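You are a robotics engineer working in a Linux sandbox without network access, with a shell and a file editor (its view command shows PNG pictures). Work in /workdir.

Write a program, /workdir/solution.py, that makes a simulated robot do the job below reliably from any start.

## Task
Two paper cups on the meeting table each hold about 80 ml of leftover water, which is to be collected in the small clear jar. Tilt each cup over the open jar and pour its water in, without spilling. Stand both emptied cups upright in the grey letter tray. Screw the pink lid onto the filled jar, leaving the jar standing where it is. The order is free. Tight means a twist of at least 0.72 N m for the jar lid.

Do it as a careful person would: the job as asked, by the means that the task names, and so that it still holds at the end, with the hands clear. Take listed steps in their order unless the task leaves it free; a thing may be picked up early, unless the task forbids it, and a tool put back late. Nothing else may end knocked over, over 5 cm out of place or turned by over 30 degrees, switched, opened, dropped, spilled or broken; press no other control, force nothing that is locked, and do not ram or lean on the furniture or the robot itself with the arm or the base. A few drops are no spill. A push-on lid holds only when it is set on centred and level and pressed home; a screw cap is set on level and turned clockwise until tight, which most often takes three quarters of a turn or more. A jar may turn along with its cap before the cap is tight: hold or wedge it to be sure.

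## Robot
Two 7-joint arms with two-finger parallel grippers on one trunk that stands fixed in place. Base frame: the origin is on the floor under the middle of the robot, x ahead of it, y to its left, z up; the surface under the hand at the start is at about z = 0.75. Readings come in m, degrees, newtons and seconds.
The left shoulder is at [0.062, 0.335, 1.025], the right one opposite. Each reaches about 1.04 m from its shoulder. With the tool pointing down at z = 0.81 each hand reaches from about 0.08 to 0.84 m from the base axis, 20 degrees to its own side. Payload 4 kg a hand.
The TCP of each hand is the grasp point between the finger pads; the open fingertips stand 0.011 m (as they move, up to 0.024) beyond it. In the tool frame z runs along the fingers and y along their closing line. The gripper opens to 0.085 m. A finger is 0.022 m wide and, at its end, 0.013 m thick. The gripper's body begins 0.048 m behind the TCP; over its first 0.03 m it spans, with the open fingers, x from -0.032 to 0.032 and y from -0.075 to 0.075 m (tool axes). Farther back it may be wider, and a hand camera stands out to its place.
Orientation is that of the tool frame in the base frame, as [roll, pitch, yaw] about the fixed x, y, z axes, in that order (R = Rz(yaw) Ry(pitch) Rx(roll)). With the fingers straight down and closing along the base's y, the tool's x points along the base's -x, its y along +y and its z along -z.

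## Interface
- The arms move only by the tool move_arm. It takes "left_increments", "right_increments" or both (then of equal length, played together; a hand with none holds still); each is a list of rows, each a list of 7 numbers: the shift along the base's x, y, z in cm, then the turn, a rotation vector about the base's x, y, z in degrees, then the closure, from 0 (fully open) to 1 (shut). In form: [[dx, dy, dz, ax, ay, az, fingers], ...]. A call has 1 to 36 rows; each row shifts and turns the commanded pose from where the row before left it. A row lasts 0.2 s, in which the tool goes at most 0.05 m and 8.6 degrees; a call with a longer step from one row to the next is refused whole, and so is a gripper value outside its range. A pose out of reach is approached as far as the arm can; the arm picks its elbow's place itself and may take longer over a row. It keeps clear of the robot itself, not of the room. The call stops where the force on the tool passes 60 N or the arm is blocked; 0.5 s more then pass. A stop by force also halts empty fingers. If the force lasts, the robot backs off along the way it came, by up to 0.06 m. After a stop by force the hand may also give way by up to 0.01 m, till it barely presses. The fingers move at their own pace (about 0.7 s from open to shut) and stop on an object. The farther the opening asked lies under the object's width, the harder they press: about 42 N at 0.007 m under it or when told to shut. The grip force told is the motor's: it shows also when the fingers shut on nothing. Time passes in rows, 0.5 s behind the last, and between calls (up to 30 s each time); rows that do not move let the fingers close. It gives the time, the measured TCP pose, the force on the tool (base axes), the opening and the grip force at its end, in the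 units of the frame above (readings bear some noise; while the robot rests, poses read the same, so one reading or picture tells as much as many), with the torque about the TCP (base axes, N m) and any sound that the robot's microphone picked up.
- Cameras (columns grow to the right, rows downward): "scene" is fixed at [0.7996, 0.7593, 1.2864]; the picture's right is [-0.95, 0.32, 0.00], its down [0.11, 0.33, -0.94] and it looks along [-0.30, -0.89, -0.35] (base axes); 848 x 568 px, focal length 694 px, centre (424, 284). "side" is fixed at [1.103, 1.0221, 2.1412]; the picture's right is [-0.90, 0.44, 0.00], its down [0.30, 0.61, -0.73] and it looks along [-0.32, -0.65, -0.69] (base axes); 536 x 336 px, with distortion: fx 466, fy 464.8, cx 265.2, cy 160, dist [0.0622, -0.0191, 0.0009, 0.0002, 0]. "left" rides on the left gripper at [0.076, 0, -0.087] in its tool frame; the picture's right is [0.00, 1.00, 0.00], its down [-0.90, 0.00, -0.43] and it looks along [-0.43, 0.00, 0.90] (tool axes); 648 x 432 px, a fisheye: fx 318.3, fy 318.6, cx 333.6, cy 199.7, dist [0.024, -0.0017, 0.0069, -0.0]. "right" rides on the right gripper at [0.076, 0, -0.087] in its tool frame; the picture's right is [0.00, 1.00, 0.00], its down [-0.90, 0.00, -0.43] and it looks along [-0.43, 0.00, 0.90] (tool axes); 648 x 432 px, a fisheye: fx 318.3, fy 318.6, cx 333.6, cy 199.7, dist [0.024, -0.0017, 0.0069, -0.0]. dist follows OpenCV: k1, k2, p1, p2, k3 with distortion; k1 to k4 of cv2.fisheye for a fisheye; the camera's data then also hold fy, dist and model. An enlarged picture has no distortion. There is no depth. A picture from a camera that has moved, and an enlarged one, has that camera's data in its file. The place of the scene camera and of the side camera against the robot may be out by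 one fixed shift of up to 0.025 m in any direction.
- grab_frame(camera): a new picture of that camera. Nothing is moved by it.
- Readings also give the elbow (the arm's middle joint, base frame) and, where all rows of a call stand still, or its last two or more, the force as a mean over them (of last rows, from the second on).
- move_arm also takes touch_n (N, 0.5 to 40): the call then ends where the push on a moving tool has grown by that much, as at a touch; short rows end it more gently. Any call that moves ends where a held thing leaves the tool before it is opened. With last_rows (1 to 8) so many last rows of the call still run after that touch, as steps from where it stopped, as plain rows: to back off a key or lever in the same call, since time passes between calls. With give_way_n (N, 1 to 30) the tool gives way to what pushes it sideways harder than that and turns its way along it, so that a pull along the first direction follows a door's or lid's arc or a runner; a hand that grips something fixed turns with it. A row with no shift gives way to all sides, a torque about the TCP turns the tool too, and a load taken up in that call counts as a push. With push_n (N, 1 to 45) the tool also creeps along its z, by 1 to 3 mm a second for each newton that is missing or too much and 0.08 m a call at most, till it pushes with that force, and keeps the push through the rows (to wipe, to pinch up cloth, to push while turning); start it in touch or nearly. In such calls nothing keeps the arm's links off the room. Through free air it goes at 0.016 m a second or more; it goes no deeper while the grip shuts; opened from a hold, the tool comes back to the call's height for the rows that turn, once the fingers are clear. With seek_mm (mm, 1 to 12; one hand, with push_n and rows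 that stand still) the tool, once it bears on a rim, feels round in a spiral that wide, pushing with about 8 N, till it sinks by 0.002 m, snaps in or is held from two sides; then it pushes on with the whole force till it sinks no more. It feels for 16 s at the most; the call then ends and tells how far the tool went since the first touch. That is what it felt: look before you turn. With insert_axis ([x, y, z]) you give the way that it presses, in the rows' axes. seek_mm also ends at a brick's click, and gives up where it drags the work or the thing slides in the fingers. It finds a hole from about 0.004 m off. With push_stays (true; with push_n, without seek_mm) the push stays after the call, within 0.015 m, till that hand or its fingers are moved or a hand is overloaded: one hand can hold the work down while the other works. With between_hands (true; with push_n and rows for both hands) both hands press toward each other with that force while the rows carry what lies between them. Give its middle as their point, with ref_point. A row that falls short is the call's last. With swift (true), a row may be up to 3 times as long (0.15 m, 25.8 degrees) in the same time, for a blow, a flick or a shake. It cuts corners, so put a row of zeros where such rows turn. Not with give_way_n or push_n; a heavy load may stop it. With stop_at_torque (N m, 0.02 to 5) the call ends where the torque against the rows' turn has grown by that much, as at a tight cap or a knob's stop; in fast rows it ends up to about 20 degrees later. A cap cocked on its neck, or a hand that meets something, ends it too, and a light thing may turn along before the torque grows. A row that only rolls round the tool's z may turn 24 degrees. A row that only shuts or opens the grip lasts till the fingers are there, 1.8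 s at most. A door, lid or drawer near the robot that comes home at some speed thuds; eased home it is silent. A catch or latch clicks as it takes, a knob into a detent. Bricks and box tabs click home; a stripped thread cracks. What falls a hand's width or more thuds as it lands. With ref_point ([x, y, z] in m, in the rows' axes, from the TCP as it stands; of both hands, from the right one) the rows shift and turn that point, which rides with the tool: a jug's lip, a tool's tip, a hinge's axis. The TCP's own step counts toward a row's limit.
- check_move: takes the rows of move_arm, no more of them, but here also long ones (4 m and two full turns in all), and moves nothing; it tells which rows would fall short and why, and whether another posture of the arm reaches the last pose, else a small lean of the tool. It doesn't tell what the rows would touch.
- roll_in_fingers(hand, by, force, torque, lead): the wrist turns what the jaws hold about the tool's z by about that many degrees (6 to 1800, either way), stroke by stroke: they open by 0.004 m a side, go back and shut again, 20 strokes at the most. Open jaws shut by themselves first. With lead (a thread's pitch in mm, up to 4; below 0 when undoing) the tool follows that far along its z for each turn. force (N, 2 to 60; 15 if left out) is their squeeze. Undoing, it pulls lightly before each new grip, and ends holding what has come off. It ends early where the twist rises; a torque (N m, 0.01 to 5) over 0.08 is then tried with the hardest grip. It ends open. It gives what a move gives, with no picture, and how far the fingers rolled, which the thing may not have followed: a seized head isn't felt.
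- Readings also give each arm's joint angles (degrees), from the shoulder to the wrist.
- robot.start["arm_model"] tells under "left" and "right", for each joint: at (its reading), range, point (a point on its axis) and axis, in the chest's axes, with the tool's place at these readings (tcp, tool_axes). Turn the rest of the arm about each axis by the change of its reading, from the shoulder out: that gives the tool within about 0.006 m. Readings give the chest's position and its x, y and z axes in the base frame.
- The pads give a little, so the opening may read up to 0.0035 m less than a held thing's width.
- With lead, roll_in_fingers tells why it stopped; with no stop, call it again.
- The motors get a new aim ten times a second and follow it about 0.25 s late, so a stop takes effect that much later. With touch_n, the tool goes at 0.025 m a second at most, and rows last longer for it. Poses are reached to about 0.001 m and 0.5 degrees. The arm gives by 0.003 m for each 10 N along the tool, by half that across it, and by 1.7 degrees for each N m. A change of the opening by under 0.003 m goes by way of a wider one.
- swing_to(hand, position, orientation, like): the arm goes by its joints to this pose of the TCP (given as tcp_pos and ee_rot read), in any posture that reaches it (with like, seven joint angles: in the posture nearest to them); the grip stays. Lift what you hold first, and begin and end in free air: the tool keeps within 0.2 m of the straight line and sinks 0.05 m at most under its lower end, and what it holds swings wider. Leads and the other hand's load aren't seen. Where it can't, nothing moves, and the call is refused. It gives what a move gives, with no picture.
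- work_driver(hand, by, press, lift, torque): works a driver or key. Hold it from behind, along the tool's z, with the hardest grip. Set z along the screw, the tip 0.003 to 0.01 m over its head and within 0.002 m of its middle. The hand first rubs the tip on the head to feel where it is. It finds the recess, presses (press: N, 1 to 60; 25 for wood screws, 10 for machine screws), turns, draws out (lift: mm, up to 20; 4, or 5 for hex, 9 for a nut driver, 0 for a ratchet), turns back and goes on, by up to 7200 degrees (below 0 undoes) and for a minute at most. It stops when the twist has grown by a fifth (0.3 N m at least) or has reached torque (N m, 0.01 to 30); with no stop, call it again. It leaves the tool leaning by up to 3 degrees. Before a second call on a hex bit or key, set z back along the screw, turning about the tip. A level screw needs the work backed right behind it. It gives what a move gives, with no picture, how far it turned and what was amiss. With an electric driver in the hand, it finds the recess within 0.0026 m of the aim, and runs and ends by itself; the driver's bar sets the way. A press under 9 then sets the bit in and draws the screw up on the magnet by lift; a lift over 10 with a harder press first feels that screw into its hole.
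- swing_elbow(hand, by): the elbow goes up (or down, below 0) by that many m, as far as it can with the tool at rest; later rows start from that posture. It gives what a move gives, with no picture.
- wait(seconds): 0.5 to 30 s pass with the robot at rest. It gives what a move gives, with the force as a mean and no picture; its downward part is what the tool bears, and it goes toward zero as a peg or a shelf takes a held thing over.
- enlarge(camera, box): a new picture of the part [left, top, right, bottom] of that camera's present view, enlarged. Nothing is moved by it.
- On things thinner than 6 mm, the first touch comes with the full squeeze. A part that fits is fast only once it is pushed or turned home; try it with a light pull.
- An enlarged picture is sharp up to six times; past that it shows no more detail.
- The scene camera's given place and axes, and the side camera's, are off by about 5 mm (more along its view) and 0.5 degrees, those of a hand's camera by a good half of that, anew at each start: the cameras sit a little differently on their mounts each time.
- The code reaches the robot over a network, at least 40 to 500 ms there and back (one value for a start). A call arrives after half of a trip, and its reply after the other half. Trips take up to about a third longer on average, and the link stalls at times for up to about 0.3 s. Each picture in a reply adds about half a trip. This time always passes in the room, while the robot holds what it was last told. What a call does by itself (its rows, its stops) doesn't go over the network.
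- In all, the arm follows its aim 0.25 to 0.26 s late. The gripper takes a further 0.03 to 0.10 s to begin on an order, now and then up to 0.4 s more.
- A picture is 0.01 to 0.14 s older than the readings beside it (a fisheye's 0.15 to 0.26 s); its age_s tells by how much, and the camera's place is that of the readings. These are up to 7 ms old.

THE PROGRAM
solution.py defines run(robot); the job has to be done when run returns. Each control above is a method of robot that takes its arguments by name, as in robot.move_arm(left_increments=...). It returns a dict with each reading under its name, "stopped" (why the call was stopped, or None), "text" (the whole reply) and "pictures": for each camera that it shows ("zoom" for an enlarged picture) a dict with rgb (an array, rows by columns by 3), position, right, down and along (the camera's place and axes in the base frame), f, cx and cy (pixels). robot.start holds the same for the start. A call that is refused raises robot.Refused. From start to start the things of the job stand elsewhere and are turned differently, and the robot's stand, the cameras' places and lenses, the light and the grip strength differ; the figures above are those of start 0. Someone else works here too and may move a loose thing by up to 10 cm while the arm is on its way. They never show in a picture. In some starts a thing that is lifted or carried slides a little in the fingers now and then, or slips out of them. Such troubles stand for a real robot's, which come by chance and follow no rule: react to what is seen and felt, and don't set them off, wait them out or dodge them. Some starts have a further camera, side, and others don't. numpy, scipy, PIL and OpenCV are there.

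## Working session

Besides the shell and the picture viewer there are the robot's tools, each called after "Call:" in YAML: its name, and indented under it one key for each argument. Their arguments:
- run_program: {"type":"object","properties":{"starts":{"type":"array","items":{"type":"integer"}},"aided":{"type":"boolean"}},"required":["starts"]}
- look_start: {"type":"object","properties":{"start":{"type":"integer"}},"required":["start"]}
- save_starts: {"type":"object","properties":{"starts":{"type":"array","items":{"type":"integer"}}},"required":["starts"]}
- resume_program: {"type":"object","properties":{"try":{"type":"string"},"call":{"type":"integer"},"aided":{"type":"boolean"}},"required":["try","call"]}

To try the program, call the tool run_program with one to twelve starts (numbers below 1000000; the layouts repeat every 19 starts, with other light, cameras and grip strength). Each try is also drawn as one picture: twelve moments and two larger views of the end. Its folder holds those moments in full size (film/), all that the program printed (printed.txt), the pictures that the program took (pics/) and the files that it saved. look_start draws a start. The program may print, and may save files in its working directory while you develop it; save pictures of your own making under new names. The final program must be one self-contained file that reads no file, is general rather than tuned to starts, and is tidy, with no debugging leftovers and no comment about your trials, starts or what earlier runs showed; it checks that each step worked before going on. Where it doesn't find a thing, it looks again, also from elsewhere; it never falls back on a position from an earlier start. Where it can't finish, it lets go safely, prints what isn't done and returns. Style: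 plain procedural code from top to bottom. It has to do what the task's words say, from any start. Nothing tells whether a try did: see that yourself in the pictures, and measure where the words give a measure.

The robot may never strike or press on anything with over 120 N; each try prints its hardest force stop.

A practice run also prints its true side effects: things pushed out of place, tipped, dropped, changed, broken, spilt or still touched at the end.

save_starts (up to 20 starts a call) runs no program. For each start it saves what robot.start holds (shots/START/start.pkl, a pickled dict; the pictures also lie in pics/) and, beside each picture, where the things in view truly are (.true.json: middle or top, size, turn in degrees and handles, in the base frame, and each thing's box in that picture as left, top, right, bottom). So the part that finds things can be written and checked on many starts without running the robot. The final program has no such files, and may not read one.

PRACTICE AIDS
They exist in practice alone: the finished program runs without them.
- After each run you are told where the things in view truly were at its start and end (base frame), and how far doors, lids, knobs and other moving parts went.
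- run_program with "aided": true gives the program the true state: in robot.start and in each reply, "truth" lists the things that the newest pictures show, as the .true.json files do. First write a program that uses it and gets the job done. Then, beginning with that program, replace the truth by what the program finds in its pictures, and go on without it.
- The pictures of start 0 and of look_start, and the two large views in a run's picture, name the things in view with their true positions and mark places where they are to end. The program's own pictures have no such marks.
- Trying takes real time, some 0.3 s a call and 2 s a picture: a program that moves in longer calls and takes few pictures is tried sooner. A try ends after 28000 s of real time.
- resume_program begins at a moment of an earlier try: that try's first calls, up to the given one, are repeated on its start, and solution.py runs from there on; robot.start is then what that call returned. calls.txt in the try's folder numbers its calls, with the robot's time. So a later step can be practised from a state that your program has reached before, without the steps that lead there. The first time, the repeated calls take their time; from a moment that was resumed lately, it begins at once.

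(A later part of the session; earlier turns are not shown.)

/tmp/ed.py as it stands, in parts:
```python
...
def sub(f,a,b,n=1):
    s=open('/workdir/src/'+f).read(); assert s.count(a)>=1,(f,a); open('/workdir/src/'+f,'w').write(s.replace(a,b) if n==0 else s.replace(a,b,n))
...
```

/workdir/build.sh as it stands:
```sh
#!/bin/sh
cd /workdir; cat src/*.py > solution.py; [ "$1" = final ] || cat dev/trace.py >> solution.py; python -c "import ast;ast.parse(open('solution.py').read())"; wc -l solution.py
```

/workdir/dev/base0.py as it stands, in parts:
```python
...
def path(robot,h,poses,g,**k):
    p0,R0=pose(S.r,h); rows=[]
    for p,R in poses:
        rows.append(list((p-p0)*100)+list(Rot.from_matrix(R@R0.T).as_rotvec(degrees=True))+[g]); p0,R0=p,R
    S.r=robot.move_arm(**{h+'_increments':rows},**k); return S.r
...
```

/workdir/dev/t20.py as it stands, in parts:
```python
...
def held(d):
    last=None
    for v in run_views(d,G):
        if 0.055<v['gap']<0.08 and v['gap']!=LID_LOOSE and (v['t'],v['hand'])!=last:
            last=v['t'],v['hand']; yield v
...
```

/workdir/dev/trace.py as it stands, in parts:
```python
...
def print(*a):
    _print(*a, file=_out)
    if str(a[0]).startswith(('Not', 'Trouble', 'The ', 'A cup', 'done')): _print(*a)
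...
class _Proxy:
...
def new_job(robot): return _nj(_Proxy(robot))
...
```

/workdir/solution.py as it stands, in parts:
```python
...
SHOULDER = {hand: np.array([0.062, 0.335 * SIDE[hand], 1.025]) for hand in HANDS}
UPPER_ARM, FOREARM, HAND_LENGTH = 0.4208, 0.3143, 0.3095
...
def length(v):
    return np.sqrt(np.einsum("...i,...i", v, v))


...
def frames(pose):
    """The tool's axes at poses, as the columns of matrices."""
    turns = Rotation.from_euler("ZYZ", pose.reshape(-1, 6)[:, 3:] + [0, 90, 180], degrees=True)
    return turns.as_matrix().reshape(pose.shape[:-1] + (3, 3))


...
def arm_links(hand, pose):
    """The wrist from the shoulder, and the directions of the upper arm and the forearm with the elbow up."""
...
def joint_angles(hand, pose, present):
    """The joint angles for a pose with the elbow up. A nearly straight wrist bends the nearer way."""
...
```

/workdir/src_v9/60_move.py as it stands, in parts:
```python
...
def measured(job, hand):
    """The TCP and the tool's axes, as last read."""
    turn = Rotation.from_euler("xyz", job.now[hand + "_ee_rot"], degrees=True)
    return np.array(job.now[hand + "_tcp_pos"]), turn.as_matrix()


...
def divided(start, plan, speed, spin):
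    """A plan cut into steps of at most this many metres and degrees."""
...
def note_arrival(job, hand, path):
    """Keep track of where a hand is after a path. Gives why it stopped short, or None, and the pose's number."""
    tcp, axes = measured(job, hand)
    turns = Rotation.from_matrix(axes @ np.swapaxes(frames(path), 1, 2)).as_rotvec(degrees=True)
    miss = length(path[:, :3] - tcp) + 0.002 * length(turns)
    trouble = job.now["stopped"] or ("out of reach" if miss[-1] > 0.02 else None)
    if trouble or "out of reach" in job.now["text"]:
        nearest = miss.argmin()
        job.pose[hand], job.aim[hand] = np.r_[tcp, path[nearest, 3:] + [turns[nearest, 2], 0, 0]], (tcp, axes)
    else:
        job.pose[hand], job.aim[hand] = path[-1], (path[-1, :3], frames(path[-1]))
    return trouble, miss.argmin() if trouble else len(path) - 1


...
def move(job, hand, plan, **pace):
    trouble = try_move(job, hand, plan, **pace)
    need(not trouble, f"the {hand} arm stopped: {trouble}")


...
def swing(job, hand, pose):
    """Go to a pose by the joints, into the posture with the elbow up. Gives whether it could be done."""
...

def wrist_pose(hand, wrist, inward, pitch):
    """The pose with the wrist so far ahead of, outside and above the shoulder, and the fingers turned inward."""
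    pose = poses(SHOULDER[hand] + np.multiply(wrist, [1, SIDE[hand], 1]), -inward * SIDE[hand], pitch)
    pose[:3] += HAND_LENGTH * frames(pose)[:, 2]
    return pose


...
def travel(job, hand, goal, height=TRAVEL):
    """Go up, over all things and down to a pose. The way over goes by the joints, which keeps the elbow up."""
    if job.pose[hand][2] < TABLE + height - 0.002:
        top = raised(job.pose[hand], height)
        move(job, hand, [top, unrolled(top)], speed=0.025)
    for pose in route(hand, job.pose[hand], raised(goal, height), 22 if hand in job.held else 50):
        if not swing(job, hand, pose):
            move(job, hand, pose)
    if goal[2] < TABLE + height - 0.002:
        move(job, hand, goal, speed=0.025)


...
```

Call:
resume_program:
  try: "043_start239"
  call: 126

```text
start 239: the program ran to its end; ended at 372 s after 16 calls; force stops 0; side effects: cup is still touched; picture: runs/044_start239/film.png
truly, at the start (base frame, m): paper cup middle [0.675, 0.185, 0.806], turned 55.0 degrees; plastic jar middle [0.65, -0.176, 0.796], turned -91.0 degrees; letter tray top [1.034, 0.148, 0.754], turned 69.0 degrees; paper cup middle [0.787, -0.311, 0.806], turned 137.0 degrees; jar lid middle [0.62, -0.05, 0.757], turned -90.0 degrees
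truly, at the end (base frame, m): paper cup middle [0.675, 0.185, 0.806], turned 55.0 degrees; plastic jar middle [0.65, -0.176, 0.796], turned -91.0 degrees; letter tray top [1.034, 0.148, 0.754], turned 69.0 degrees; paper cup middle [0.441, 0.463, 1.19], turned 178.0 degrees
truly, parts that move: cable box lid turns from 0 (shut) to 105 (open) degrees: -0 at the start, -0 to -0 on the way, -0 at the end
start [-5.0, 44.1, -2.7, 79.8, -121.5, -3.8, 121.7] [0.8618, -0.3878, 0.971] [179.8, -54.1, -5.4]
[[  0.889  -0.33    0.97  -25.12   36.      0.   ]
 [  0.865  -0.387   0.97   -5.62   36.      0.   ]
 [  0.784  -0.414   0.97   13.88   36.      0.   ]
 [  0.656  -0.415   0.97   33.38   36.      0.   ]]
0 near ok [-16.  38.  -0.  92. -91.  24. 110.] -> [-17.3, 38.4, -0.8, 91.7, -89.3, 23.9, 108.7] [0.306, -0.4122, 1.3532] 293.8 None 0.0662 0.0
    back [-6.0, 44.2, -4.5, 79.7, -116.1, -4.5, 117.0]
0 flip ok [-16.  38.  -0.  92.  89. -24. -70.] -> [-17.0, 38.4, -0.4, 91.8, 89.6, -23.9, -70.3] [0.3061, -0.41, 1.3543] 307.4 None 0.0662 0.1
    back [-6.0, 44.2, -4.6, 79.7, -114.4, -5.0, 115.7]
0 present ok [  -5.   44.   -3.   80. -122.   -4.  122.] -> [-14.9, 38.3, 2.9, 92.2, -92.3, 25.6, 110.4] [0.3135, -0.4027, 1.3575] 321.2 None 0.0659 0.0
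    back [-6.3, 44.3, -5.1, 79.8, -111.7, -4.9, 112.9]
0 none ok None -> [-18.9, 38.5, -3.4, 91.8, -89.0, 22.6, 109.2] [0.3067, -0.4202, 1.3513] 326.0 None 0.0662 0.1
    back [-5.9, 44.2, -4.5, 79.7, -114.8, -4.9, 115.8]
1 near ok [-29.  32.  -0. 104. 101. -47. -57.] -> [-29.5, 32.8, 0.7, 103.2, 101.2, -47.9, -57.4] [0.2532, -0.4461, 1.3787] 340.3 None 0.066 0.1
    back [-6.6, 44.3, -5.5, 79.7, -111.6, -5.0, 113.1]
1 flip ok [-29.  32.  -0. 104. -79.  47. 123.] -> [-30.9, 32.7, -1.3, 103.6, -78.6, 46.6, 123.2] [0.2524, -0.4505, 1.3798] 355.6 None 0.066 0.1
    back [-5.9, 44.2, -4.1, 79.9, -114.1, -4.1, 115.0]
1 present ok [  -5.   44.   -3.   80. -122.   -4.  122.] -> [-36.1, 33.2, -8.8, 103.6, -76.1, 42.9, 122.3] [0.2405, -0.4673, 1.3794] 362.6 None 0.0664 0.1
    back [-6.1, 44.2, -4.4, 80.0, -112.5, -4.2, 113.8]
1 none ok None -> [-43.6, 34.7, -20.0, 102.8, -70.1, 37.5, 119.0] [0.2267, -0.4968, 1.3721] 369.1 None 0.0664 0.0
    back [-6.1, 44.2, -4.8, 79.7, -114.3, -4.9, 115.4]
```

```bash
cd /workdir && ls runs/043_start239/film runs/044_start239/film; sed -n 55,100p runs/041_start5/trace.txt | cut -c1-200; sed -n 28,36p runs/041_start7/trace.txt | cut -c1-200;  sed -n 135,144p runs/041_start1/trace.txt | cut -c1-200
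```

```text
runs/043_start239/film:
00_0s.png
01_47s.png
02_85s.png
03_151s.png
04_222s.png
05_318s.png
06_442s.png
07_619s.png
08_812s.png
09_1003s.png
10_1176s.png
11_1363s.png

runs/044_start239/film:
00_0s.png
01_26s.png
02_51s.png
03_71s.png
04_90s.png
05_110s.png
06_147s.png
07_183s.png
08_216s.png
09_261s.png
10_326s.png
11_372s.png
327.0 hold left [ 1.7 -0.3 -2.4] lean 13.0 fit 0.62 grip 0.0699 5.0
330.5 STOP left stopped in row 10 (left hand): the force on the tool changed by as much as was asked; the  [  0.961  -0.087   0.823 -23.926  20.815   0.   ] [-0.4, 0.8, 0.2]
The chaos marks the cup as fallen 340.7 [ 0.964 -0.088]
340.7 as_planned True [('cup', array([ 0.9626, -0.0885])), ('cup', array([ 1.0605, -0.1791]))]
360.4 plan right [ 0.95 -0.09  0.82  9.31 29.    0.  ] effort 5.1 best 5.1
360.4 as_planned True [('cup', array([ 0.9631, -0.0883]))]
372.6 hold right [-0.6 -0.5  0.7] lean 28.7 fit 0.26 grip 0.07 3.9
372.6 hold right [0. 0. 0.] lean 14.0 fit 0.25 grip 0.07 3.9
382.3 plan right [ 0.92 -0.11  0.97 11.84 29.    0.  ] effort 3.1 best 3.1
382.3 as_planned True []
386.1 hold right [-0.6 -0.5  1. ] lean 28.2 fit 0.3 grip 0.07 4.4
386.1 hold right [-0.7 -0.5  1. ] lean 28.6 fit 0.3 grip 0.07 4.4
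swing refused it found no way there; nothing moved [ 0.97 -0.1   0.97] [ 22.  64.  -0.  57. -54. -26.  46.]
392.1 plan right [ 0.89 -0.1   0.97 -0.16 28.59  0.  ] effort 2.4 best 2.4
392.1 as_planned True []
396.3 hold right [-0.7 -0.1  1.2] lean 28.3 fit 0.26 grip 0.07 4.1
402.2 hold right [15.6 -1.2 37.2] lean 6.0 fit 0.25 grip 0.07 3.8
402.2 hold right [15.5 -1.3 37.3] lean 6.0 fit 0.26 grip 0.07 3.8
swing refused it found no way there; nothing moved [ 1.   -0.1   0.97] [  14.   66.   -0.   42.  157.   -5. -156.]
swing refused it found no way there; nothing moved [ 1.   -0.1   0.97] [  6.  70.  -0.  39.  95. -24. -86.]
swing refused it found no way there; nothing moved [ 0.97 -0.12  0.97] [ -1.  74.  -0.  34.  92. -47. -78.]
414.5 plan right [ 0.92 -0.18  0.97 47.84 21.    0.  ] effort 5.7 best 5.7
414.5 as_planned True []
418.9 hold right [-0.7 -0.4  0.7] lean 28.3 fit 0.34 grip 0.07 4.4
418.9 hold right [-0.7 -0.4  0.7] lean 28.3 fit 0.34 grip 0.07 4.4
439.7 plan right [ 0.89 -0.1   0.97 -0.16 28.31  0.  ] effort 2.4 best 2.4
439.7 as_planned True []
444.1 hold right [0. 0. 0.] lean 14.0 fit 0.24 grip 0.07 3.8
444.1 hold right [0. 0. 0.] lean 14.0 fit 0.23 grip 0.07 3.8
450.7 plan right [ 0.92 -0.11  0.97 11.84 29.    0.  ] effort 3.1 best 3.1
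450.7 as_planned True []
454.6 hold right [-0.4 -0.5  0.7] lean 28.4 fit 0.29 grip 0.07 4.0
454.6 hold right [-0.4 -0.5  0.7] lean 28.4 fit 0.29 grip 0.07 4.0
461.6 plan right [ 0.89 -0.1   0.97 -0.16 28.42  0.  ] effort 2.4 best 2.4
461.6 as_planned True []
465.5 hold right [-0.2 -0.2  2.5] lean 25.9 fit 0.27 grip 0.07 4.9
471.3 hold right [16.6  0.1 36.4] lean 5.6 fit 0.26 grip 0.07 4.2
471.3 hold right [16.2  0.3 36.4] lean 5.6 fit 0.26 grip 0.07 4.2
swing refused it found no way there; nothing moved [ 1.   -0.1   0.97] [ 14.  66.  -0.  44. -46.   3.  47.]
swing refused it found no way there; nothing moved [ 1.   -0.1   0.97] [  6.  70.  -0.  39. -89.  24.  97.]
swing refused it found no way there; nothing moved [ 0.97 -0.12  0.97] [ -1.  74.  -0.  34.  93. -47. -79.]
482.7 STOP right out of reach [ 0.998 -0.102  0.97  29.39  17.975  0.   ] [0.2, 0.5, -0.8]
Trouble: the right arm stopped: out of reach
485.5 hold right [-0.6 -0.5  0.7] lean 28.6 fit 0.33 grip 0.07 4.2
485.5 hold right [-0.4 -0.5  0.7] lean 28.4 fit 0.33 grip 0.07 4.2
503.1 plan right [  0.75  -0.03   0.97 -22.03  28.42   0.  ] effort 4.8 best 4.8
165.2 as_planned True [('cup', array([0.8949, 0.0488]))]
186.8 plan right [ 0.89  0.05  0.82 18.74 22.    0.  ] effort 2.7 best 2.7
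186.8 as_planned True [('cup', array([0.8944, 0.0479]))]
196.6 hold right [ 2.5 -0.2 -1.4] lean 21.0 fit 0.57 grip 0.0707 3.8
196.6 hold right [ 2.4 -0.3 -1.3] lean 21.1 fit 0.57 grip 0.0707 3.8
swing refused it found no way there; nothing moved [0.89 0.05 0.97] [ 29.  60.  -0.  67. -26. -25.  21.]
210.3 plan right [ 0.82  0.03  0.97 17.61 29.12  0.  ] effort 1.7 best 1.7
210.3 as_planned True []
213.5 hold right [ 2.4 -0.3 -1.1] lean 21.2 fit 0.53 grip 0.0707 4.2
710.7 plan right [ 0.91 -0.03  0.97 21.57 29.    0.  ] effort 2.0 best 2.0
710.7 as_planned True []
714.0 hold right [ 2.3 -0.6  2.9] lean 30.9 fit 0.26 grip 0.0686 4.0
720.4 hold right [0. 0. 0.] lean 14.0 fit 0.24 grip 0.0686 4.4
724.5 STOP right stopped in row 14 (right hand): the force on the tool changed by as much as was asked; the [ 0.967 -0.003  0.822 21.4   40.458  0.   ] [0.1, -0.2, -0.1]
732.9 as_planned True [('cup', array([0.9775, 0.0019])), ('cup', array([0.9775, 0.0019]))]
swing refused it found no way there; nothing moved [ 0.74 -0.39  1.1 ] [-20.  27.  -0.  87. 118. -42. -94.]
search cup 2 0 [1.122 0.696] 0.32 cpu 0.2
search tipped cup 2 0 [   1.082    0.677 -165.462   47.797] 0.36 cpu 3.0
search cup 4 0 [1.122 0.696] 0.32 cpu 0.4
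```

View /workdir/runs/044_start239/film.png

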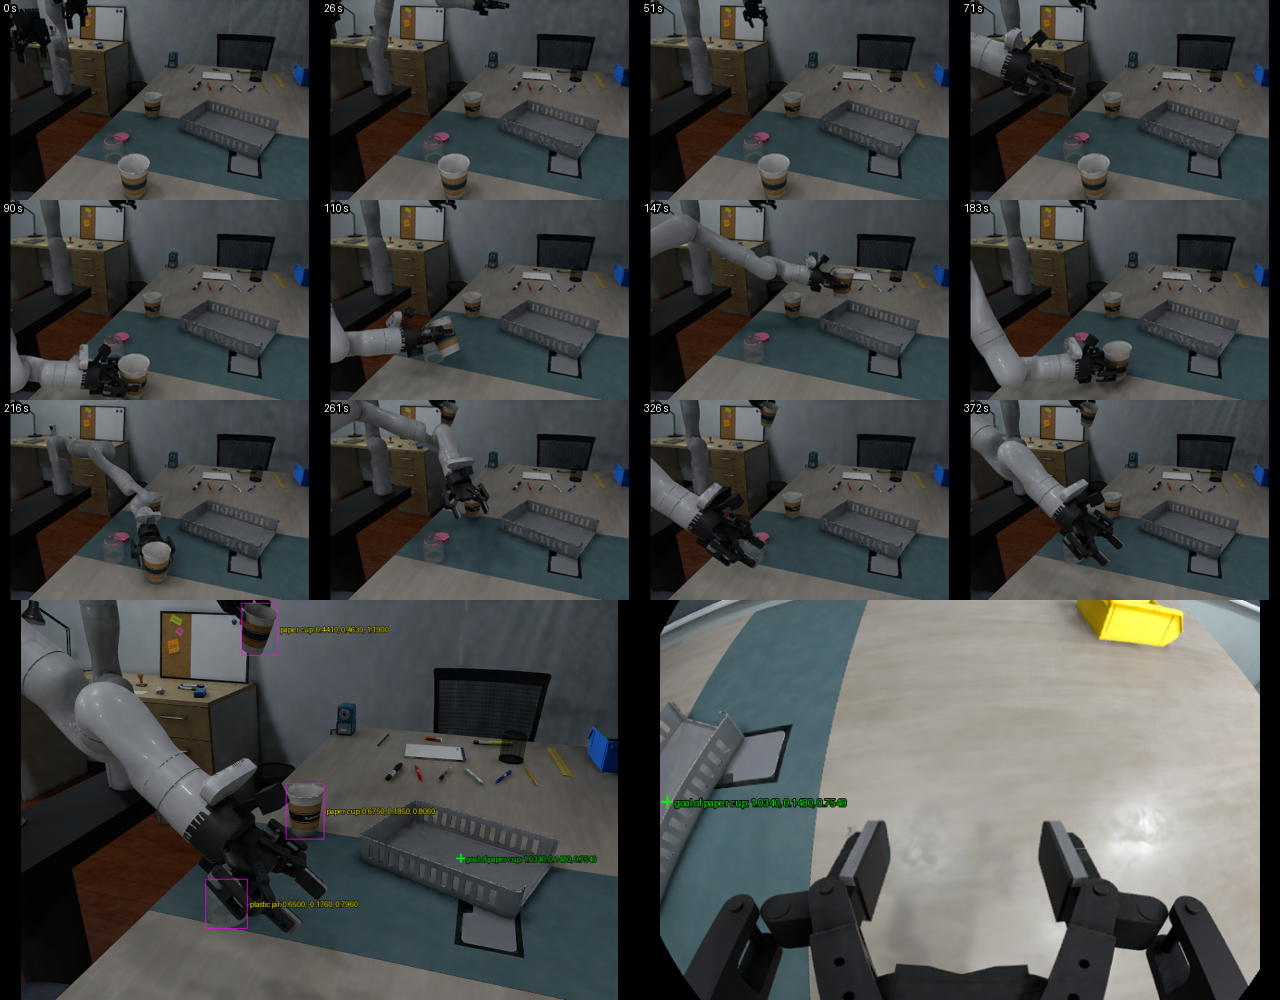

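```bash
cd /workdir && sed -n 55,66p runs/042_start5/trace.txt | cut -c1-200; awk '$1>370 && $1<400' runs/042_start5/moves.txt | cut -c1-260; awk '$2>370 && $2<400' runs/042_start5/calls.txt; grep -l "swing refused" runs/0[23]*/trace.txt | wc -l;  ls runs/0[23]*/trace.txt | wc -l; grep -H -B2 "swing refused" runs/0[23]*/trace.txt | cut -c1-190 | tail -60
```

```text
326.2 hold left [ 2.1 -0.3 -2.8] lean 12.8 fit 0.64 grip 0.07 5.3
329.9 STOP left stopped in row 11 (left hand): the force on the tool changed by as much as was asked; the  [  0.96   -0.085   0.824 -24.013  20.845   0.   ] [-0.4, 1.5, 0.7]
The chaos marks the cup as fallen 339.2 [ 0.962 -0.087]
339.2 as_planned True [('cup', array([ 0.9624, -0.0873])), ('cup', array([ 1.0615, -0.1786]))]
357.9 plan right [ 0.95 -0.09  0.82  9.38 29.    0.  ] effort 5.1 best 5.1
357.9 as_planned True [('cup', array([ 0.962 , -0.0873]))]
369.1 hold right [-0.1 -0.9 -0.5] lean 28.5 fit 0.32 grip 0.0699 4.6
369.1 hold right [-0.3 -0.6 -0.2] lean 28.0 fit 0.32 grip 0.0699 4.6
swing refused it found no way there; nothing moved [ 0.97 -0.1   0.97] [ 22.  64.  -0.  57. -54. -26.  46.]
376.1 plan right [ 0.89 -0.1   0.97 -0.13 27.95  0.  ] effort 2.3 best 2.3
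376.1 as_planned True []
379.9 hold right [-0.2 -0.4 -0.3] lean 27.6 fit 0.3 grip 0.0699 4.8
373.7 right 9 rows [0.9505, -0.0883, 0.9716] elbow [0.383, -0.1351, 1.2128] [32.6, 63.3, 41.5, 53.4, 108.6, -16.5, -142.7] F [0.4, 0.6, -0.6] 0.0699 4.1 []
376.1 right 6 rows [0.9656, -0.097, 0.9706] elbow [0.4089, -0.183, 1.2054] [23.6, 64.2, 6.5, 56.9, 125.9, 23.0, -139.4] F [0.5, -0.2, 0.6] 0.0699 4.4 []
379.9 right 5 rows [0.9655, -0.0979, 0.9141] elbow [0.4276, -0.1859, 1.1772] [22.2, 69.2, 3.2, 56.6, 133.6, 27.5, -145.4] F [-0.1, -0.1, -0.1] 0.0699 4.8 []
385.7 right 21 rows [0.9655, -0.0967, 0.8273] elbow [0.4352, -0.1772, 1.1346] [23.0, 74.6, 8.1, 47.2, 90.9, 14.4, -108.0] F [0.5, 0.9, -0.5] 0.0699 4.2 []
389.1 right 31 rows [0.9662, -0.0969, 0.8203] elbow [0.4358, -0.1765, 1.1281] [23.0, 75.4, 8.5, 46.7, 91.4, 14.3, -108.9] F [0.0, -0.5, 0.4] 0.0699 4.2 ["stopped in row 9 (right hand): the force on the tool changed by as much as was asked; the commanded pose n
390.6 right 3 rows [0.9661, -0.0968, 0.8203] elbow [0.4358, -0.1765, 1.1281] [23.0, 75.4, 8.4, 46.7, 91.4, 14.3, -108.9] F [0.6, 0.0, -0.2] 0.0853 0.0 []
392.1 right 3 rows [0.9653, -0.0974, 0.8227] elbow [0.4365, -0.1753, 1.1312] [23.1, 75.0, 8.6, 47.1, 91.7, 14.2, -109.3] F [0.3, 0.0, 0.5] 0.0853 0.0 []
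395.4 right 13 rows [0.891, -0.0975, 0.8576] elbow [0.4014, -0.1767, 1.217] [25.3, 62.8, 5.5, 70.4, 123.0, 21.1, -140.4] F [0.3, 0.2, -0.1] 0.0853 0.1 []
398.4 right 8 rows [0.8908, -0.0963, 0.9674] elbow [0.3559, -0.1676, 1.2728] [29.7, 53.4, 14.5, 68.9, 86.7, 12.5, -107.1] F [0.3, 0.0, 0.0] 0.0853 0.1 []
175 370.3 s grab_frame
176 373.7 s move_arm
177 376.1 s move_arm
178 376.4 s check_move
179 376.6 s grab_frame
180 377.1 s grab_frame
181 379.9 s move_arm
182 380.2 s grab_frame
183 385.7 s move_arm
184 386.1 s grab_frame
185 389.1 s move_arm
186 390.6 s move_arm
187 392.1 s move_arm
188 395.4 s move_arm
189 395.7 s grab_frame
190 398.4 s move_arm
191 398.7 s grab_frame
192 399.1 s grab_frame
13
82
runs/020_start125/trace.txt-142.3 hold right [ 3.3 -0.  -2.1] lean 13.4 fit 0.69 grip 0.0701 3.5
runs/020_start125/trace.txt:swing refused it found no way there; nothing moved [0.91 0.13 0.97] [ 30.  69.  -0.  33.   9.  17. -10.]
--
runs/020_start131/trace.txt-weight 0.8
runs/020_start131/trace.txt-247.9 hold right [ 4.  -0.9  7.3] lean 11.0 fit 0.68 grip 0.0695 3.3
runs/020_start131/trace.txt:swing refused it found no way there; nothing moved [ 1.02 -0.16  0.97] [ 13.  70.  -0.  31.  33.  18. -36.]
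--
runs/021_start137/trace.txt-weight 1.07
runs/021_start137/trace.txt-364.1 hold right [ 2.6  0.1 -0.6] lean 12.7 fit 0.64 grip 0.07 4.0
runs/021_start137/trace.txt:swing refused it found no way there; nothing moved [ 1.03 -0.21  0.97] [  6.  68.  -0.  42. -79.   6.  81.]
--
runs/021_start140/trace.txt-weight 0.97
runs/021_start140/trace.txt-308.1 hold right [ 6.  -0.8 -2. ] lean 8.9 fit 0.68 grip 0.0699 4.8
runs/021_start140/trace.txt:swing refused it found no way there; nothing moved [0.83 0.2  0.97] [ 37.  61.  -0.  53.  95.   7. -98.]
--
runs/022_start13/trace.txt-85.7 lid hold [  0.    0.1 -24. ] None
runs/022_start13/trace.txt-The hollow 0.06 False
runs/022_start13/trace.txt:swing refused it found no way there; nothing moved [ 0.6  -0.11  1.2 ] [  -8.   43.   -0.   83.   87. -102.  -55.]
--
runs/022_start13/trace.txt-194.9 lid hold [ -0.2  -0.1 -24.1] None
runs/022_start13/trace.txt-The hollow 0.66 True
runs/022_start13/trace.txt:swing refused it found no way there; nothing moved [ 0.6  -0.11  1.2 ] [  -8.   43.   -0.   83.   87. -102.  -55.]
--
runs/022_start5/trace.txt-89.0 lid hold [  0.4  -0.1 -23.4] None
runs/022_start5/trace.txt-The hollow 0.08 False
runs/022_start5/trace.txt:swing refused it found no way there; nothing moved [0.6  0.11 1.2 ] [  -6.   50.    0.   86.   76. -112.  -48.]
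--
runs/022_start5/trace.txt-211.5 lid hold [  0.2   0.6 -27.7] None
runs/022_start5/trace.txt-The hollow 0.79 True
runs/022_start5/trace.txt:swing refused it found no way there; nothing moved [0.6  0.11 1.2 ] [  -6.   50.    0.   86.   76. -112.  -48.]
--
runs/023_start144/trace.txt-A cup is poured out: it got 0.86 N lighter.
runs/023_start144/trace.txt-135.4 hold right [3.2 0.2 8.5] lean 12.6 fit 0.67 grip 0.0688 3.4
runs/023_start144/trace.txt:swing refused it found no way there; nothing moved [0.91 0.13 0.97] [ 29.  68.  -0.  36.  11.  15. -12.]
--
runs/023_start150/trace.txt-A cup is poured out: it got 0.75 N lighter.
runs/023_start150/trace.txt-251.0 hold right [ 4.7 -0.9  0.7] lean 12.0 fit 0.56 grip 0.069 5.0
runs/023_start150/trace.txt:swing refused it found no way there; nothing moved [ 1.02 -0.16  0.97] [ 13.  70.  -0.  30.  29.  19. -32.]
--
runs/024_start162/trace.txt-A cup is poured out: it got 0.67 N lighter.
runs/024_start162/trace.txt-275.4 hold right [ 0.4 -0.3 -1.3] lean 12.3 fit 0.59 grip 0.0678 6.4
runs/024_start162/trace.txt:swing refused it found no way there; nothing moved [ 0.93 -0.32  0.97] [ -6.  54.  -0.  67. -94.  20. 105.]
--
runs/024_start163/trace.txt-A cup is poured out: it got 0.87 N lighter.
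runs/024_start163/trace.txt-139.7 hold right [ 0.8 -0.2  0.1] lean 13.1 fit 0.59 grip 0.0698 4.4
runs/024_start163/trace.txt:swing refused it found no way there; nothing moved [0.91 0.13 0.97] [ 30.  66.  -0.  45.  87.   3. -88.]
--
runs/031_start13/trace.txt-529.5 hold left [0. 0. 0.] lean 14.0 fit 0.23 grip 0.0699 5.3
runs/031_start13/trace.txt-      true (array([17.2,  0.3, -5.5]), 0) pitch/roll [29.  0.]
runs/031_start13/trace.txt:swing refused it found no way there; nothing moved [ 0.83 -0.12  0.97] [ 30.  57.   0.  74.   1. -27.  -1.]
--
runs/031_start13/trace.txt-540.3 hold left [9.5 0.4 0.2] lean 23.1 fit 0.29 grip 0.0699 4.7
runs/031_start13/trace.txt-      true (array([17.3, -0. , -6. ]), 15) pitch/roll [14.  0.]
runs/031_start13/trace.txt:swing refused it found no way there; nothing moved [ 0.83 -0.11  0.97] [ 36.  58.   0.  73. -34. -31.  26.]
--
runs/031_start2/trace.txt-   tipped [ 0.993 -0.138 -0.128 82.   ] 0.88 [(array([ 0.981, -0.136,  0.791]), 83)]
runs/031_start2/trace.txt-211.7 pinch [ 0.963 -0.138  0.783 -0.128 36.     0.   ] 0.0704 4.4
runs/031_start2/trace.txt:swing refused it found no way there; nothing moved [ 0.9  -0.31  0.97] [  -1.   49.   -0.   70.  134.  -11. -128.]
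runs/031_start2/trace.txt:swing refused it found no way there; nothing moved [ 0.78 -0.43  0.97] [-20.  39.  -0.  91.  95. -30. -72.]
runs/031_start2/trace.txt:swing refused it found no way there; nothing moved [ 0.62 -0.48  0.97] [-38.  30.  -0. 108. 100. -48. -53.]
```

```bash
cd /workdir && ./build.sh final && cat >> solution.py <<'E'


def run(robot):
    s = robot.start
    h = 'right'
    q0 = list(s[h + '_joint angles']); p0 = list(s[h + '_tcp_pos']); r0 = list(s[h + '_ee_rot'])
    print('start', q0, p0, r0, s[h + '_finger_gap'], s[h + '_gripper_force'])
    def tryit(pose, like, tag):
        turn = Rotation.from_matrix(frames(pose)).as_euler("xyz", degrees=True)
        k = {} if like is None else dict(like=list(map(float, like)))
        try:
            r = robot.swing_to(hand=h, position=pose[:3].tolist(), orientation=turn.tolist(), **k)
        except robot.Refused as e:
            print(tag, 'REFUSED', None if like is None else np.round(like), str(e)[:100]); return False
        print(tag, 'ok', None if like is None else np.round(like), '->', r[h + '_joint angles'], r[h + '_elbow'], r['t'], r['stopped'], r[h + '_finger_gap'], r[h + '_gripper_force'])
        try:
            r = robot.swing_to(hand=h, position=p0, orientation=r0, like=q0)
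            print('    back', r[h + '_joint angles'])
        except robot.Refused as e:
            print('    back refused')
        return True
    pose = np.array([0.9656, -0.097, 0.97, -0.13, 27.95, 0])
    a = joint_angles(h, pose, q0)
    a = np.array([22, 64, 0, 57, -54, -26, 46.])
    fl = a * [1, 1, 1, 1, 1, -1, 1] - np.sign(a) * [0, 0, 0, 0, 180, 0, 180]
    tryit(pose, a, 'near')
    tryit(pose, a, 'again')
    tryit(pose, fl, 'flip')
    tryit(pose, q0, 'present')
    tryit(pose, None, 'none')
    tryit(pose, a, 'near')
E
```

```text
1539 solution.py
```

Call:
resume_program:
  try: "042_start5"
  call: 176

```text
start 5: the program ran to its end; ended at 376 s after 7 calls; force stops 0; side effects: cup is still touched; picture: runs/045_start5/film.png
truly, at the start (base frame, m): paper cup middle [0.887, 0.24, 0.806], turned -132.0 degrees; plastic jar middle [0.801, -0.172, 0.796], turned 102.0 degrees; letter tray top [1.084, -0.12, 0.754], turned -74.0 degrees; paper cup middle [0.695, -0.345, 0.806], turned -6.0 degrees
truly, at the end (base frame, m): paper cup middle [0.964, -0.086, 0.963], turned -153.0 degrees; plastic jar middle [0.801, -0.172, 0.796], turned 102.0 degrees; letter tray top [1.086, -0.121, 0.754], turned -74.0 degrees; paper cup middle [1.061, -0.179, 0.81], turned 44.0 degrees; letter tray middle [1.086, -0.121, 0.783], turned -74.0 degrees; cable box lid middle [1.156, -0.05, 0.748], turned to -0.0 degrees (shut 0.0, open 105.0); jar lid middle [0.67, -0.1, 0.757], turned -90.0 degrees
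truly, parts that move: cable box lid turns from 0 (shut) to 105 (open) degrees: -0 at the start, -0 to -0 on the way, -0 at the end
start [32.2, 62.9, 40.2, 53.4, 111.0, -16.0, -143.9] [0.9502, -0.0885, 0.9718] [179.8, -60.8, 9.5] 0.07 4.6
near REFUSED [ 22.  64.   0.  57. -54. -26.  46.] it found no way there; nothing moved
again REFUSED [ 22.  64.   0.  57. -54. -26.  46.] it found no way there; nothing moved
flip REFUSED [  22.   64.    0.   57.  126.   26. -134.] it found no way there; nothing moved
present ok [  32.   63.   40.   53.  111.  -16. -144.] -> [39.1, 72.9, 67.1, 46.8, 111.1, -24.2, -172.1] [0.3769, -0.0811, 1.1449] 372.4 None 0.07 5.2
    back [33.2, 63.5, 43.0, 53.4, 108.0, -17.0, -143.2]
none REFUSED None it found no way there; nothing moved
near REFUSED [ 22.  64.   0.  57. -54. -26.  46.] it found no way there; nothing moved
```

```bash
cd /workdir && grep -n -B6 -A6 "swing refused" runs/031_start2/trace.txt | cut -c1-200; awk '$1>205 && $1<240' runs/031_start2/moves.txt | cut -c1-330; awk '$2>205 && $2<240' runs/031_start2/calls.txt; cat src/90_run.py; grep -n "def new_job" -A22 src/*.py
```

```text
45-search tipped cup [ 0.996 -0.132  0.146 80.184] 0.65
46-186.7 survey done
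47-198.3 plan right [ 0.97 -0.13  0.78  0.15 34.18  0.  ] effort 9.5 best 9.5
48-   tipped [ 0.992 -0.136 -0.627 81.331] 0.96 [(array([ 0.981, -0.136,  0.791]), 83)]
49-   tipped [ 0.993 -0.138 -0.128 82.   ] 0.88 [(array([ 0.981, -0.136,  0.791]), 83)]
50-211.7 pinch [ 0.963 -0.138  0.783 -0.128 36.     0.   ] 0.0704 4.4
51:swing refused it found no way there; nothing moved [ 0.9  -0.31  0.97] [  -1.   49.   -0.   70.  134.  -11. -128.]
52:swing refused it found no way there; nothing moved [ 0.78 -0.43  0.97] [-20.  39.  -0.  91.  95. -30. -72.]
53:swing refused it found no way there; nothing moved [ 0.62 -0.48  0.97] [-38.  30.  -0. 108. 100. -48. -53.]
54-223.3 plan right [ 0.58 -0.5   0.81 26.8  36.    0.  ] effort 0.7 best 0.7
55-search cup [0.985 0.675] 0.34
56-   tipped [ 0.647 -0.461 26.5   82.   ] 0.76 [(array([ 0.638, -0.469,  0.787]), 83)]
57-search tipped cup [ 0.647 -0.461 26.5   82.   ] 0.76
58-243.5 survey done
59-260.2 plan right [ 0.65 -0.46  0.79 26.5  76.    0.  ] effort 1.1 best 1.1
208.3 right 18 rows [0.9633, -0.137, 0.784] elbow [0.4508, -0.2067, 1.1222] [18.0, 76.4, 5.0, 43.9, 55.1, 13.2, -68.4] F [-0.1, -0.4, 1.9] 0.0851 0.0 []
209.7 right 3 rows [0.9629, -0.1368, 0.7837] elbow [0.4508, -0.2067, 1.1222] [18.0, 76.3, 4.9, 44.0, 55.1, 13.2, -68.4] F [0.1, -0.8, 1.5] 0.0694 2.0 []
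211.7 right 3 rows [0.9623, -0.1366, 0.7824] elbow [0.4497, -0.2103, 1.1232] [17.9, 76.4, 4.4, 43.9, 55.0, 13.4, -67.8] F [0.2, 1.7, 0.7] 0.0704 4.4 ['stopped in row 3 (right hand): the held thing left the tool; the commanded pose is now the measured one']
215.9 right 18 rows [0.963, -0.1379, 0.9706] elbow [0.4261, -0.2536, 1.2165] [12.6, 63.3, -13.1, 39.2, 46.5, 30.9, -43.3] F [0.6, -0.2, -0.2] 0.068 1.9 []
219.2 right 8 rows [0.9, -0.3113, 0.9686] elbow [0.3782, -0.429, 1.2806] [-16.3, 52.8, -30.0, 68.9, 49.3, 11.9, -26.3] F [0.5, 0.6, 0.0] 0.068 1.8 []
221.2 right 7 rows [0.7763, -0.4297, 0.9705] elbow [0.2618, -0.5987, 1.2747] [-51.5, 54.3, -59.0, 88.8, 51.3, 11.9, -1.9] F [0.7, -0.3, -0.9] 0.068 1.4 []
223.3 right 7 rows [0.6197, -0.4806, 0.9711] elbow [0.1094, -0.7003, 1.2194] [-80.9, 63.4, -82.7, 105.3, 51.2, 23.8, 17.6] F [0.1, 0.2, -0.3] 0.0678 1.4 []
226.3 right 8 rows [0.6187, -0.4792, 0.8432] elbow [0.1505, -0.7082, 1.1842] [-75.4, 68.7, -63.2, 109.5, 59.9, 5.1, 17.6] F [0.3, 0.1, -0.3] 0.0678 1.3 []
229.9 right 15 rows [0.6169, -0.4793, 0.7826] elbow [0.1773, -0.7126, 1.1585] [-71.9, 72.2, -53.7, 109.0, 61.6, -3.4, 19.7] F [0.2, 0.4, -0.2] 0.0678 1.0 []
231.5 right 3 rows [0.6168, -0.4793, 0.7826] elbow [0.1773, -0.7126, 1.1585] [-71.9, 72.2, -53.7, 109.0, 61.6, -3.4, 19.7] F [-0.6, -0.4, 0.4] 0.0852 0.1 []
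233.9 right 9 rows [0.5802, -0.4983, 0.8147] elbow [0.1121, -0.7292, 1.1571] [-81.4, 72.7, -62.4, 112.5, 62.6, 4.9, 21.6] F [-0.2, -0.4, -0.5] 0.0852 0.2 []
236.5 right 10 rows [0.5821, -0.4984, 0.9709] elbow [0.0658, -0.709, 1.2047] [-87.5, 65.8, -86.8, 108.5, 52.1, 27.0, 19.2] F [-0.1, 1.1, 0.4] 0.0852 0.0 []
98 208.3 s move_arm
99 209.7 s move_arm
100 211.7 s move_arm
101 215.9 s move_arm
102 219.2 s move_arm
103 221.2 s move_arm
104 223.3 s move_arm
105 223.4 s check_move
106 226.3 s move_arm
107 229.9 s move_arm
108 231.5 s move_arm
109 233.9 s move_arm
110 236.5 s move_arm


# ---------------------------------------------------------------- the job

def new_job(robot):
    """What is known of the robot and the things; a thing's place is None while it is missing."""
    def thing(name, fit, sign, radius, height, **more):
        return SimpleNamespace(name=name, at=None, fit=fit, sign=sign, sure=0.5, step=0.007, radius=radius,
                               height=height, **more)

    pink, tan = ("pink", 0.04, 25, 0.05), ("tan", 0.05, 9, 0.08)
    return SimpleNamespace(
        robot=robot, now=robot.start, pose={}, aim={}, held={}, gap=dict.fromkeys(HANDS, FULL_GAP),
        mount=dict.fromkeys(HANDS, (CAMERA_MOUNT, 0.2)), edge=(0.0, 0.0), inspected=False, capped=False, closed=False,
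        cups=[thing("cup", cup_fit, tan, CUP_RIM, CUP_HEIGHT, grip=(CUP_GRIP, CUP_PITCH, CUP_AHEAD), hold=None,
                    full=True, spilt=False, stood=False, tries=dict.fromkeys(HANDS, 0)) for _ in range(2)],
        jar=thing("jar", jar_fit, pink, JAR_RADIUS, JAR_HEIGHT, grip=(JAR_GRIP, JAR_PITCH, JAR_AHEAD)),
        lid=thing("lid", lid_fit, pink, LID_RADIUS, LID_HEIGHT, pitch=90, tries=[]),
        tray=SimpleNamespace(name="tray", at=None, sure=0.4, step=0.02),
        tipped=SimpleNamespace(name="tipped cup", at=None, sign=tan, sure=0.5, step=0.014))


def begin(job):
    """Bring both hands up, with the cameras on top, and find the things."""
    for hand in HANDS:
        look(job, hand)
    for hand in HANDS * 2:
        if hand not in job.pose:
            swing(job, hand, poses(np.array([0.45, 0.36 * SIDE[hand], 1.2]), 0, 90))
    need(len(job.pose) == 2, "an arm can't be brought into its posture")
    survey(job, [job.jar, job.lid, *job.cups, job.tray], least=3)


def put_away(job, hand):
    """Put down what a hand holds, or note that it is lost, and bring the hand out of the way."""
    thing = job.held.get(hand)
    if thing is None or thing is job.jar or thing is job.lid and job.capped:
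        withdraw(job, hand)
    elif thing is job.lid and gripping(job, hand):
        lay_lid(job, hand)
    elif thing is not job.lid and attempt(job, cup_hold, hand):
        stand_cup(job, hand, thing, job.pose[hand][:2])
    else:
        thing.at = job.pose[hand][:2]
        withdraw(job, hand)
        thing.at = None
    park(job, hand)


def let_go(job):
    """Empty and clear both hands; one that steadies the jar goes last. At worst a load is set down where it is."""
    for hand in sorted(job.pose, key=lambda hand: job.held.get(hand) is job.jar):
        if not any(attempt(job, put_away, hand) for _ in range(3)) and hand in job.held:
            thing = job.held[hand]
            thing.at = job.pose[hand][:2]
            attempt(job, set_down, hand, unrolled(at_height(job.pose[hand], 0.02)))
            thing.at = None


def remoteness(job, cup):
    return np.inf if cup.at is None or job.jar.at is None else length(cup.at - job.jar.at)


def run(robot):
    job = new_job(robot)
    if attempt(job, begin):
        for cup in sorted(job.cups, key=lambda cup: remoteness(job, cup)) * 2:
            for _ in range(5):
                step = recover_cup if cup.at is None else clear_cup
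                if not stored(job, cup) and not attempt(job, step, cup):
                    let_go(job)
        for _ in range(8):
            if not job.closed and not attempt(job, close_jar):
                let_go(job)
    undone = ["a cup isn't emptied into the jar" for cup in job.cups if cup.full]
    undone += ["a cup fell over before it was known to be empty" for cup in job.cups if cup.spilt]
    undone += ["a cup hasn't been stood in the tray" for cup in job.cups if not stored(job, cup)]
    undone += [] if job.closed else ["the lid isn't tight on the jar"]
    print("Not done: " + "; ".join(undone) if undone else "The job is done.")
src/90_run.py:5:def new_job(robot):
src/90_run.py-6-    """What is known of the robot and the things; a thing's place is None while it is missing."""
src/90_run.py-7-    def thing(name, fit, sign, radius, height, **more):
src/90_run.py-8-        return SimpleNamespace(name=name, at=None, fit=fit, sign=sign, sure=0.5, step=0.007, radius=radius,
src/90_run.py-9-                               height=height, **more)
src/90_run.py-10-
src/90_run.py-11-    pink, tan = ("pink", 0.04, 25, 0.05), ("tan", 0.05, 9, 0.08)
src/90_run.py-12-    return SimpleNamespace(
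src/90_run.py-13-        robot=robot, now=robot.start, pose={}, aim={}, held={}, gap=dict.fromkeys(HANDS, FULL_GAP),
src/90_run.py-14-        mount=dict.fromkeys(HANDS, (CAMERA_MOUNT, 0.2)), edge=(0.0, 0.0), inspected=False, capped=False, closed=False,
src/90_run.py-15-        cups=[thing("cup", cup_fit, tan, CUP_RIM, CUP_HEIGHT, grip=(CUP_GRIP, CUP_PITCH, CUP_AHEAD), hold=None,
src/90_run.py-16-                    full=True, spilt=False, stood=False, tries=dict.fromkeys(HANDS, 0)) for _ in range(2)],
src/90_run.py-17-        jar=thing("jar", jar_fit, pink, JAR_RADIUS, JAR_HEIGHT, grip=(JAR_GRIP, JAR_PITCH, JAR_AHEAD)),
src/90_run.py-18-        lid=thing("lid", lid_fit, pink, LID_RADIUS, LID_HEIGHT, pitch=90, tries=[]),
src/90_run.py-19-        tray=SimpleNamespace(name="tray", at=None, sure=0.4, step=0.02),
src/90_run.py-20-        tipped=SimpleNamespace(name="tipped cup", at=None, sign=tan, sure=0.5, step=0.014))
src/90_run.py-21-
src/90_run.py-22-
src/90_run.py-23-def begin(job):
src/90_run.py-24-    """Bring both hands up, with the cameras on top, and find the things."""
src/90_run.py-25-    for hand in HANDS:
src/90_run.py-26-        look(job, hand)
src/90_run.py-27-    for hand in HANDS * 2:
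```

```bash
cd /workdir && cp -r src src_v10 && python3 - <<'E'
import sys
sys.path[:0]=['dev']
from ed import *
sub('60_move.py','''        nearest = miss.argmin()
        job.pose[hand], job.aim[hand] = np.r_[tcp, path[nearest, 3:] + [turns[nearest, 2], 0, 0]], (tcp, axes)
''','''        nearest = miss.argmin()
        angles = path[nearest, 3:] + [turns[nearest, 2], 0, 0]
        if length(turns[nearest, :2]) > 7:
            angles = (Rotation.from_matrix(axes).as_euler("ZYZ", degrees=True) + [180, 90, 0]) % 360 - 180
        job.pose[hand], job.aim[hand] = np.r_[tcp, angles], (tcp, axes)
''')
sub('60_move.py','''def wrist_pose(hand''','''def edge_to(job, hand, pose):
    """Go bit by bit to a pose that the arm can't swing to at once, and raise the elbow wherever it sags."""
    for step in divided(job.pose[hand], pose, 0.05, 7)[1:]:
        if not swing(job, hand, step):
            move(job, hand, step)
            sag = SHOULDER[hand][2] + UPPER_ARM * arm_links(hand, step)[1][2] - job.now[hand + "_elbow"][2]
            if sag > 0.03:
                job.now = job.robot.swing_elbow(hand=hand, by=float(sag))


def wrist_pose(hand''')
sub('60_move.py','''        if not swing(job, hand, pose):
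            move(job, hand, pose)
    if goal''','''        if not swing(job, hand, pose):
            edge_to(job, hand, pose)
    if goal''')
E
cat >> dev/trace.py <<'E'
def _se(self, **k):
    h = k['hand']
    try: r = self._r.swing_elbow(**k)
    except self._r.Refused as e:
        print('elbow refused', str(e)[:150]); raise
    print(r['t'], 'elbow', round(k['by'], 3), r[h + '_elbow'], r[h + '_joint angles'], r['stopped'], [l for l in r['text'].split('\n') if not l.startswith(('t:', 'left_', 'right_', 'chest', 'left joints', 'right joints'))])
    return r
_Proxy.swing_elbow = _se
E
./build.sh && cat >> solution.py <<'E'


def run(robot):
    job = new_job(robot)
    h = 'right'
    job.pose[h] = np.array([0.963, -0.138, 0.97, -0.128, 36, 0]); job.aim[h] = measured(job, h)
    job.held[h] = job.cups[0]; job.gap[h] = 0.0665
    print('The start', job.now[h + '_finger_gap'], job.now[h + '_gripper_force'])
    for goal in ([0.6197, -0.4806, 0.97, 26.8, 36, 0], [0.85, -0.24, 0.97, -44.6, 36, 0], [0.656, -0.415, 0.97, 33.4, 36, 0]):
        travel(job, h, np.array(goal))
        print('The end', job.now['t'], job.now[h + '_elbow'], job.now[h + '_joint angles'], job.now[h + '_finger_gap'], job.now[h + '_gripper_force'])
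E
```

```text
1646 solution.py
```

Call:
resume_program:
  try: "031_start2"
  call: 101

```text
start 2: the program ran to its end; ended at 260 s after 11 calls; force stops 0; side effects: cup is still touched; picture: runs/046_start2/film.png
truly, at the start (base frame, m): paper cup middle [0.601, 0.062, 0.806], turned 145.0 degrees; plastic jar middle [0.416, -0.281, 0.796], turned -103.0 degrees; letter tray top [0.961, -0.074, 0.754], turned -35.0 degrees; paper cup middle [0.575, -0.418, 0.806], turned -75.0 degrees; jar lid middle [0.42, -0.15, 0.757], turned -90.0 degrees
truly, at the end (base frame, m): paper cup middle [0.601, 0.062, 0.806], turned 145.0 degrees; plastic jar middle [0.416, -0.281, 0.796], turned -103.0 degrees; letter tray top [0.961, -0.074, 0.754], turned -35.0 degrees; paper cup middle [0.671, -0.406, 0.997], turned -52.0 degrees; jar lid middle [0.42, -0.15, 0.757], turned -90.0 degrees
The start 0.0677 0.8
The end 224.8 [0.2289, -0.4624, 1.3851] [-36.7, 30.9, 2.2, 106.9, 100.3, -49.4, -54.4] 0.0677 1.4
The end 240.9 [0.3962, -0.1913, 1.2357] [23.0, 59.8, -1.1, 45.9, -121.7, -63.3, 89.2] 0.0677 0.6
The end 259.6 [0.2562, -0.4426, 1.3813] [-28.7, 32.7, 1.8, 103.4, 100.6, -48.2, -56.9] 0.0677 0.9
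```

```bash
cd /workdir && cut -c1-260 runs/046_start2/trace.txt; cut -c1-230 runs/046_start2/moves.txt
```

```text
The start 0.0677 0.8
The end 224.8 [0.2289, -0.4624, 1.3851] [-36.7, 30.9, 2.2, 106.9, 100.3, -49.4, -54.4] 0.0677 1.4
The end 240.9 [0.3962, -0.1913, 1.2357] [23.0, 59.8, -1.1, 45.9, -121.7, -63.3, 89.2] 0.0677 0.6
The end 259.6 [0.2562, -0.4426, 1.3813] [-28.7, 32.7, 1.8, 103.4, 100.6, -48.2, -56.9] 0.0677 0.9
219.3 right 0 rows [0.9035, -0.3096, 0.9702] elbow [0.3751, -0.3449, 1.2975] [-1.7, 49.2, 0.2, 68.7, 133.5, -12.1, -127.8] F [0.8, -0.7, 0.6] 0.0677 1.1 []
222.9 right 0 rows [0.7797, -0.4282, 0.9703] elbow [0.3096, -0.4248, 1.3507] [-19.4, 39.5, 1.2, 89.2, 96.8, -30.8, -73.8] F [0.5, 0.9, -1.2] 0.0677 0.4 []
224.8 right 0 rows [0.6196, -0.4807, 0.9704] elbow [0.2289, -0.4624, 1.3851] [-36.7, 30.9, 2.2, 106.9, 100.3, -49.4, -54.4] F [-0.6, 0.2, -0.2] 0.0677 1.4 []
226.7 right 0 rows [0.7564, -0.4793, 0.9693] elbow [0.2936, -0.4307, 1.3618] [-22.2, 36.9, 1.0, 95.0, 86.4, -25.7, -66.5] F [0.0, -0.9, 0.5] 0.0677 0.4 []
229.0 right 0 rows [0.8501, -0.4389, 0.9697] elbow [0.3443, -0.3764, 1.3336] [-8.5, 43.4, -1.8, 81.4, 63.3, 2.4, -63.2] F [1.1, 0.0, 0.0] 0.0677 0.5 []
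238.5 right 0 rows [0.8854, -0.3577, 0.9695] elbow [0.3847, -0.2917, 1.2907] [7.4, 50.8, -1.2, 65.6, -115.3, -31.5, 97.5] F [0.2, 0.5, -0.4] 0.0677 0.7 []
240.9 right 0 rows [0.8503, -0.2396, 0.9697] elbow [0.3962, -0.1913, 1.2357] [23.0, 59.8, -1.1, 45.9, -121.7, -63.3, 89.2] F [-0.3, 0.2, 0.6] 0.0677 0.6 []
243.3 right 0 rows [0.8889, -0.3292, 0.9697] elbow [0.3834, -0.2775, 1.2886] [9.8, 51.3, -0.4, 64.7, -116.3, -31.7, 98.1] F [0.2, -1.0, 0.1] 0.0677 0.2 []
246.0 right 0 rows [0.8649, -0.3861, 0.9703] elbow [0.3526, -0.3628, 1.3244] [-4.9, 44.5, -2.8, 78.9, -130.6, -4.1, 130.5] F [-0.2, 1.1, 0.2] 0.0677 1.0 []
248.8 right 0 rows [0.7843, -0.4134, 0.9707] elbow [0.3078, -0.4109, 1.3526] [-16.8, 38.4, -0.2, 91.7, -90.0, 24.2, 109.3] F [-0.1, -0.6, -0.3] 0.0677 0.7 []
259.6 right 0 rows [0.6561, -0.415, 0.9696] elbow [0.2562, -0.4426, 1.3813] [-28.7, 32.7, 1.8, 103.4, 100.6, -48.2, -56.9] F [-0.9, -0.6, -0.5] 0.0677 0.9 []
```

```bash
cd /workdir && sed -i "s/job.gap\[h\] = 0.0665/set_gap(job, h, 0.0655)/" solution.py && grep -n "set_gap(job, h, 0.0655)" solution.py
```

```text
1653:    job.held[h] = job.cups[0]; set_gap(job, h, 0.0655)
```

Call:
resume_program:
  try: "031_start2"
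  call: 101

```text
start 2: the program ran to its end; ended at 262 s after 12 calls; force stops 0; side effects: cup tipped; cup was dropped, not set down; picture: runs/047_start2/film.png
truly, at the start (base frame, m): paper cup middle [0.601, 0.062, 0.806], turned 145.0 degrees; plastic jar middle [0.416, -0.281, 0.796], turned -103.0 degrees; letter tray top [0.961, -0.074, 0.754], turned -35.0 degrees; paper cup middle [0.575, -0.418, 0.806], turned -75.0 degrees; jar lid middle [0.42, -0.15, 0.757], turned -90.0 degrees
truly, at the end (base frame, m): paper cup middle [0.601, 0.062, 0.806], turned 145.0 degrees; plastic jar middle [0.416, -0.281, 0.796], turned -103.0 degrees; letter tray top [0.961, -0.074, 0.754], turned -35.0 degrees; paper cup middle [0.941, 0.029, 0.79], turned -9.0 degrees; jar lid middle [0.42, -0.15, 0.757], turned -90.0 degrees
The start 0.0658 0.2
The end 226.9 [0.2273, -0.4642, 1.3843] [-37.2, 30.8, 1.3, 107.2, 100.1, -48.5, -54.1] 0.0658 0.1
The end 243.2 [0.3953, -0.1932, 1.2364] [23.3, 59.8, -0.5, 46.0, -122.4, -63.2, 89.2] 0.0658 0.0
The end 261.9 [0.2584, -0.446, 1.3776] [-29.1, 33.0, 1.6, 103.3, 100.5, -48.6, -56.4] 0.0658 0.1
```

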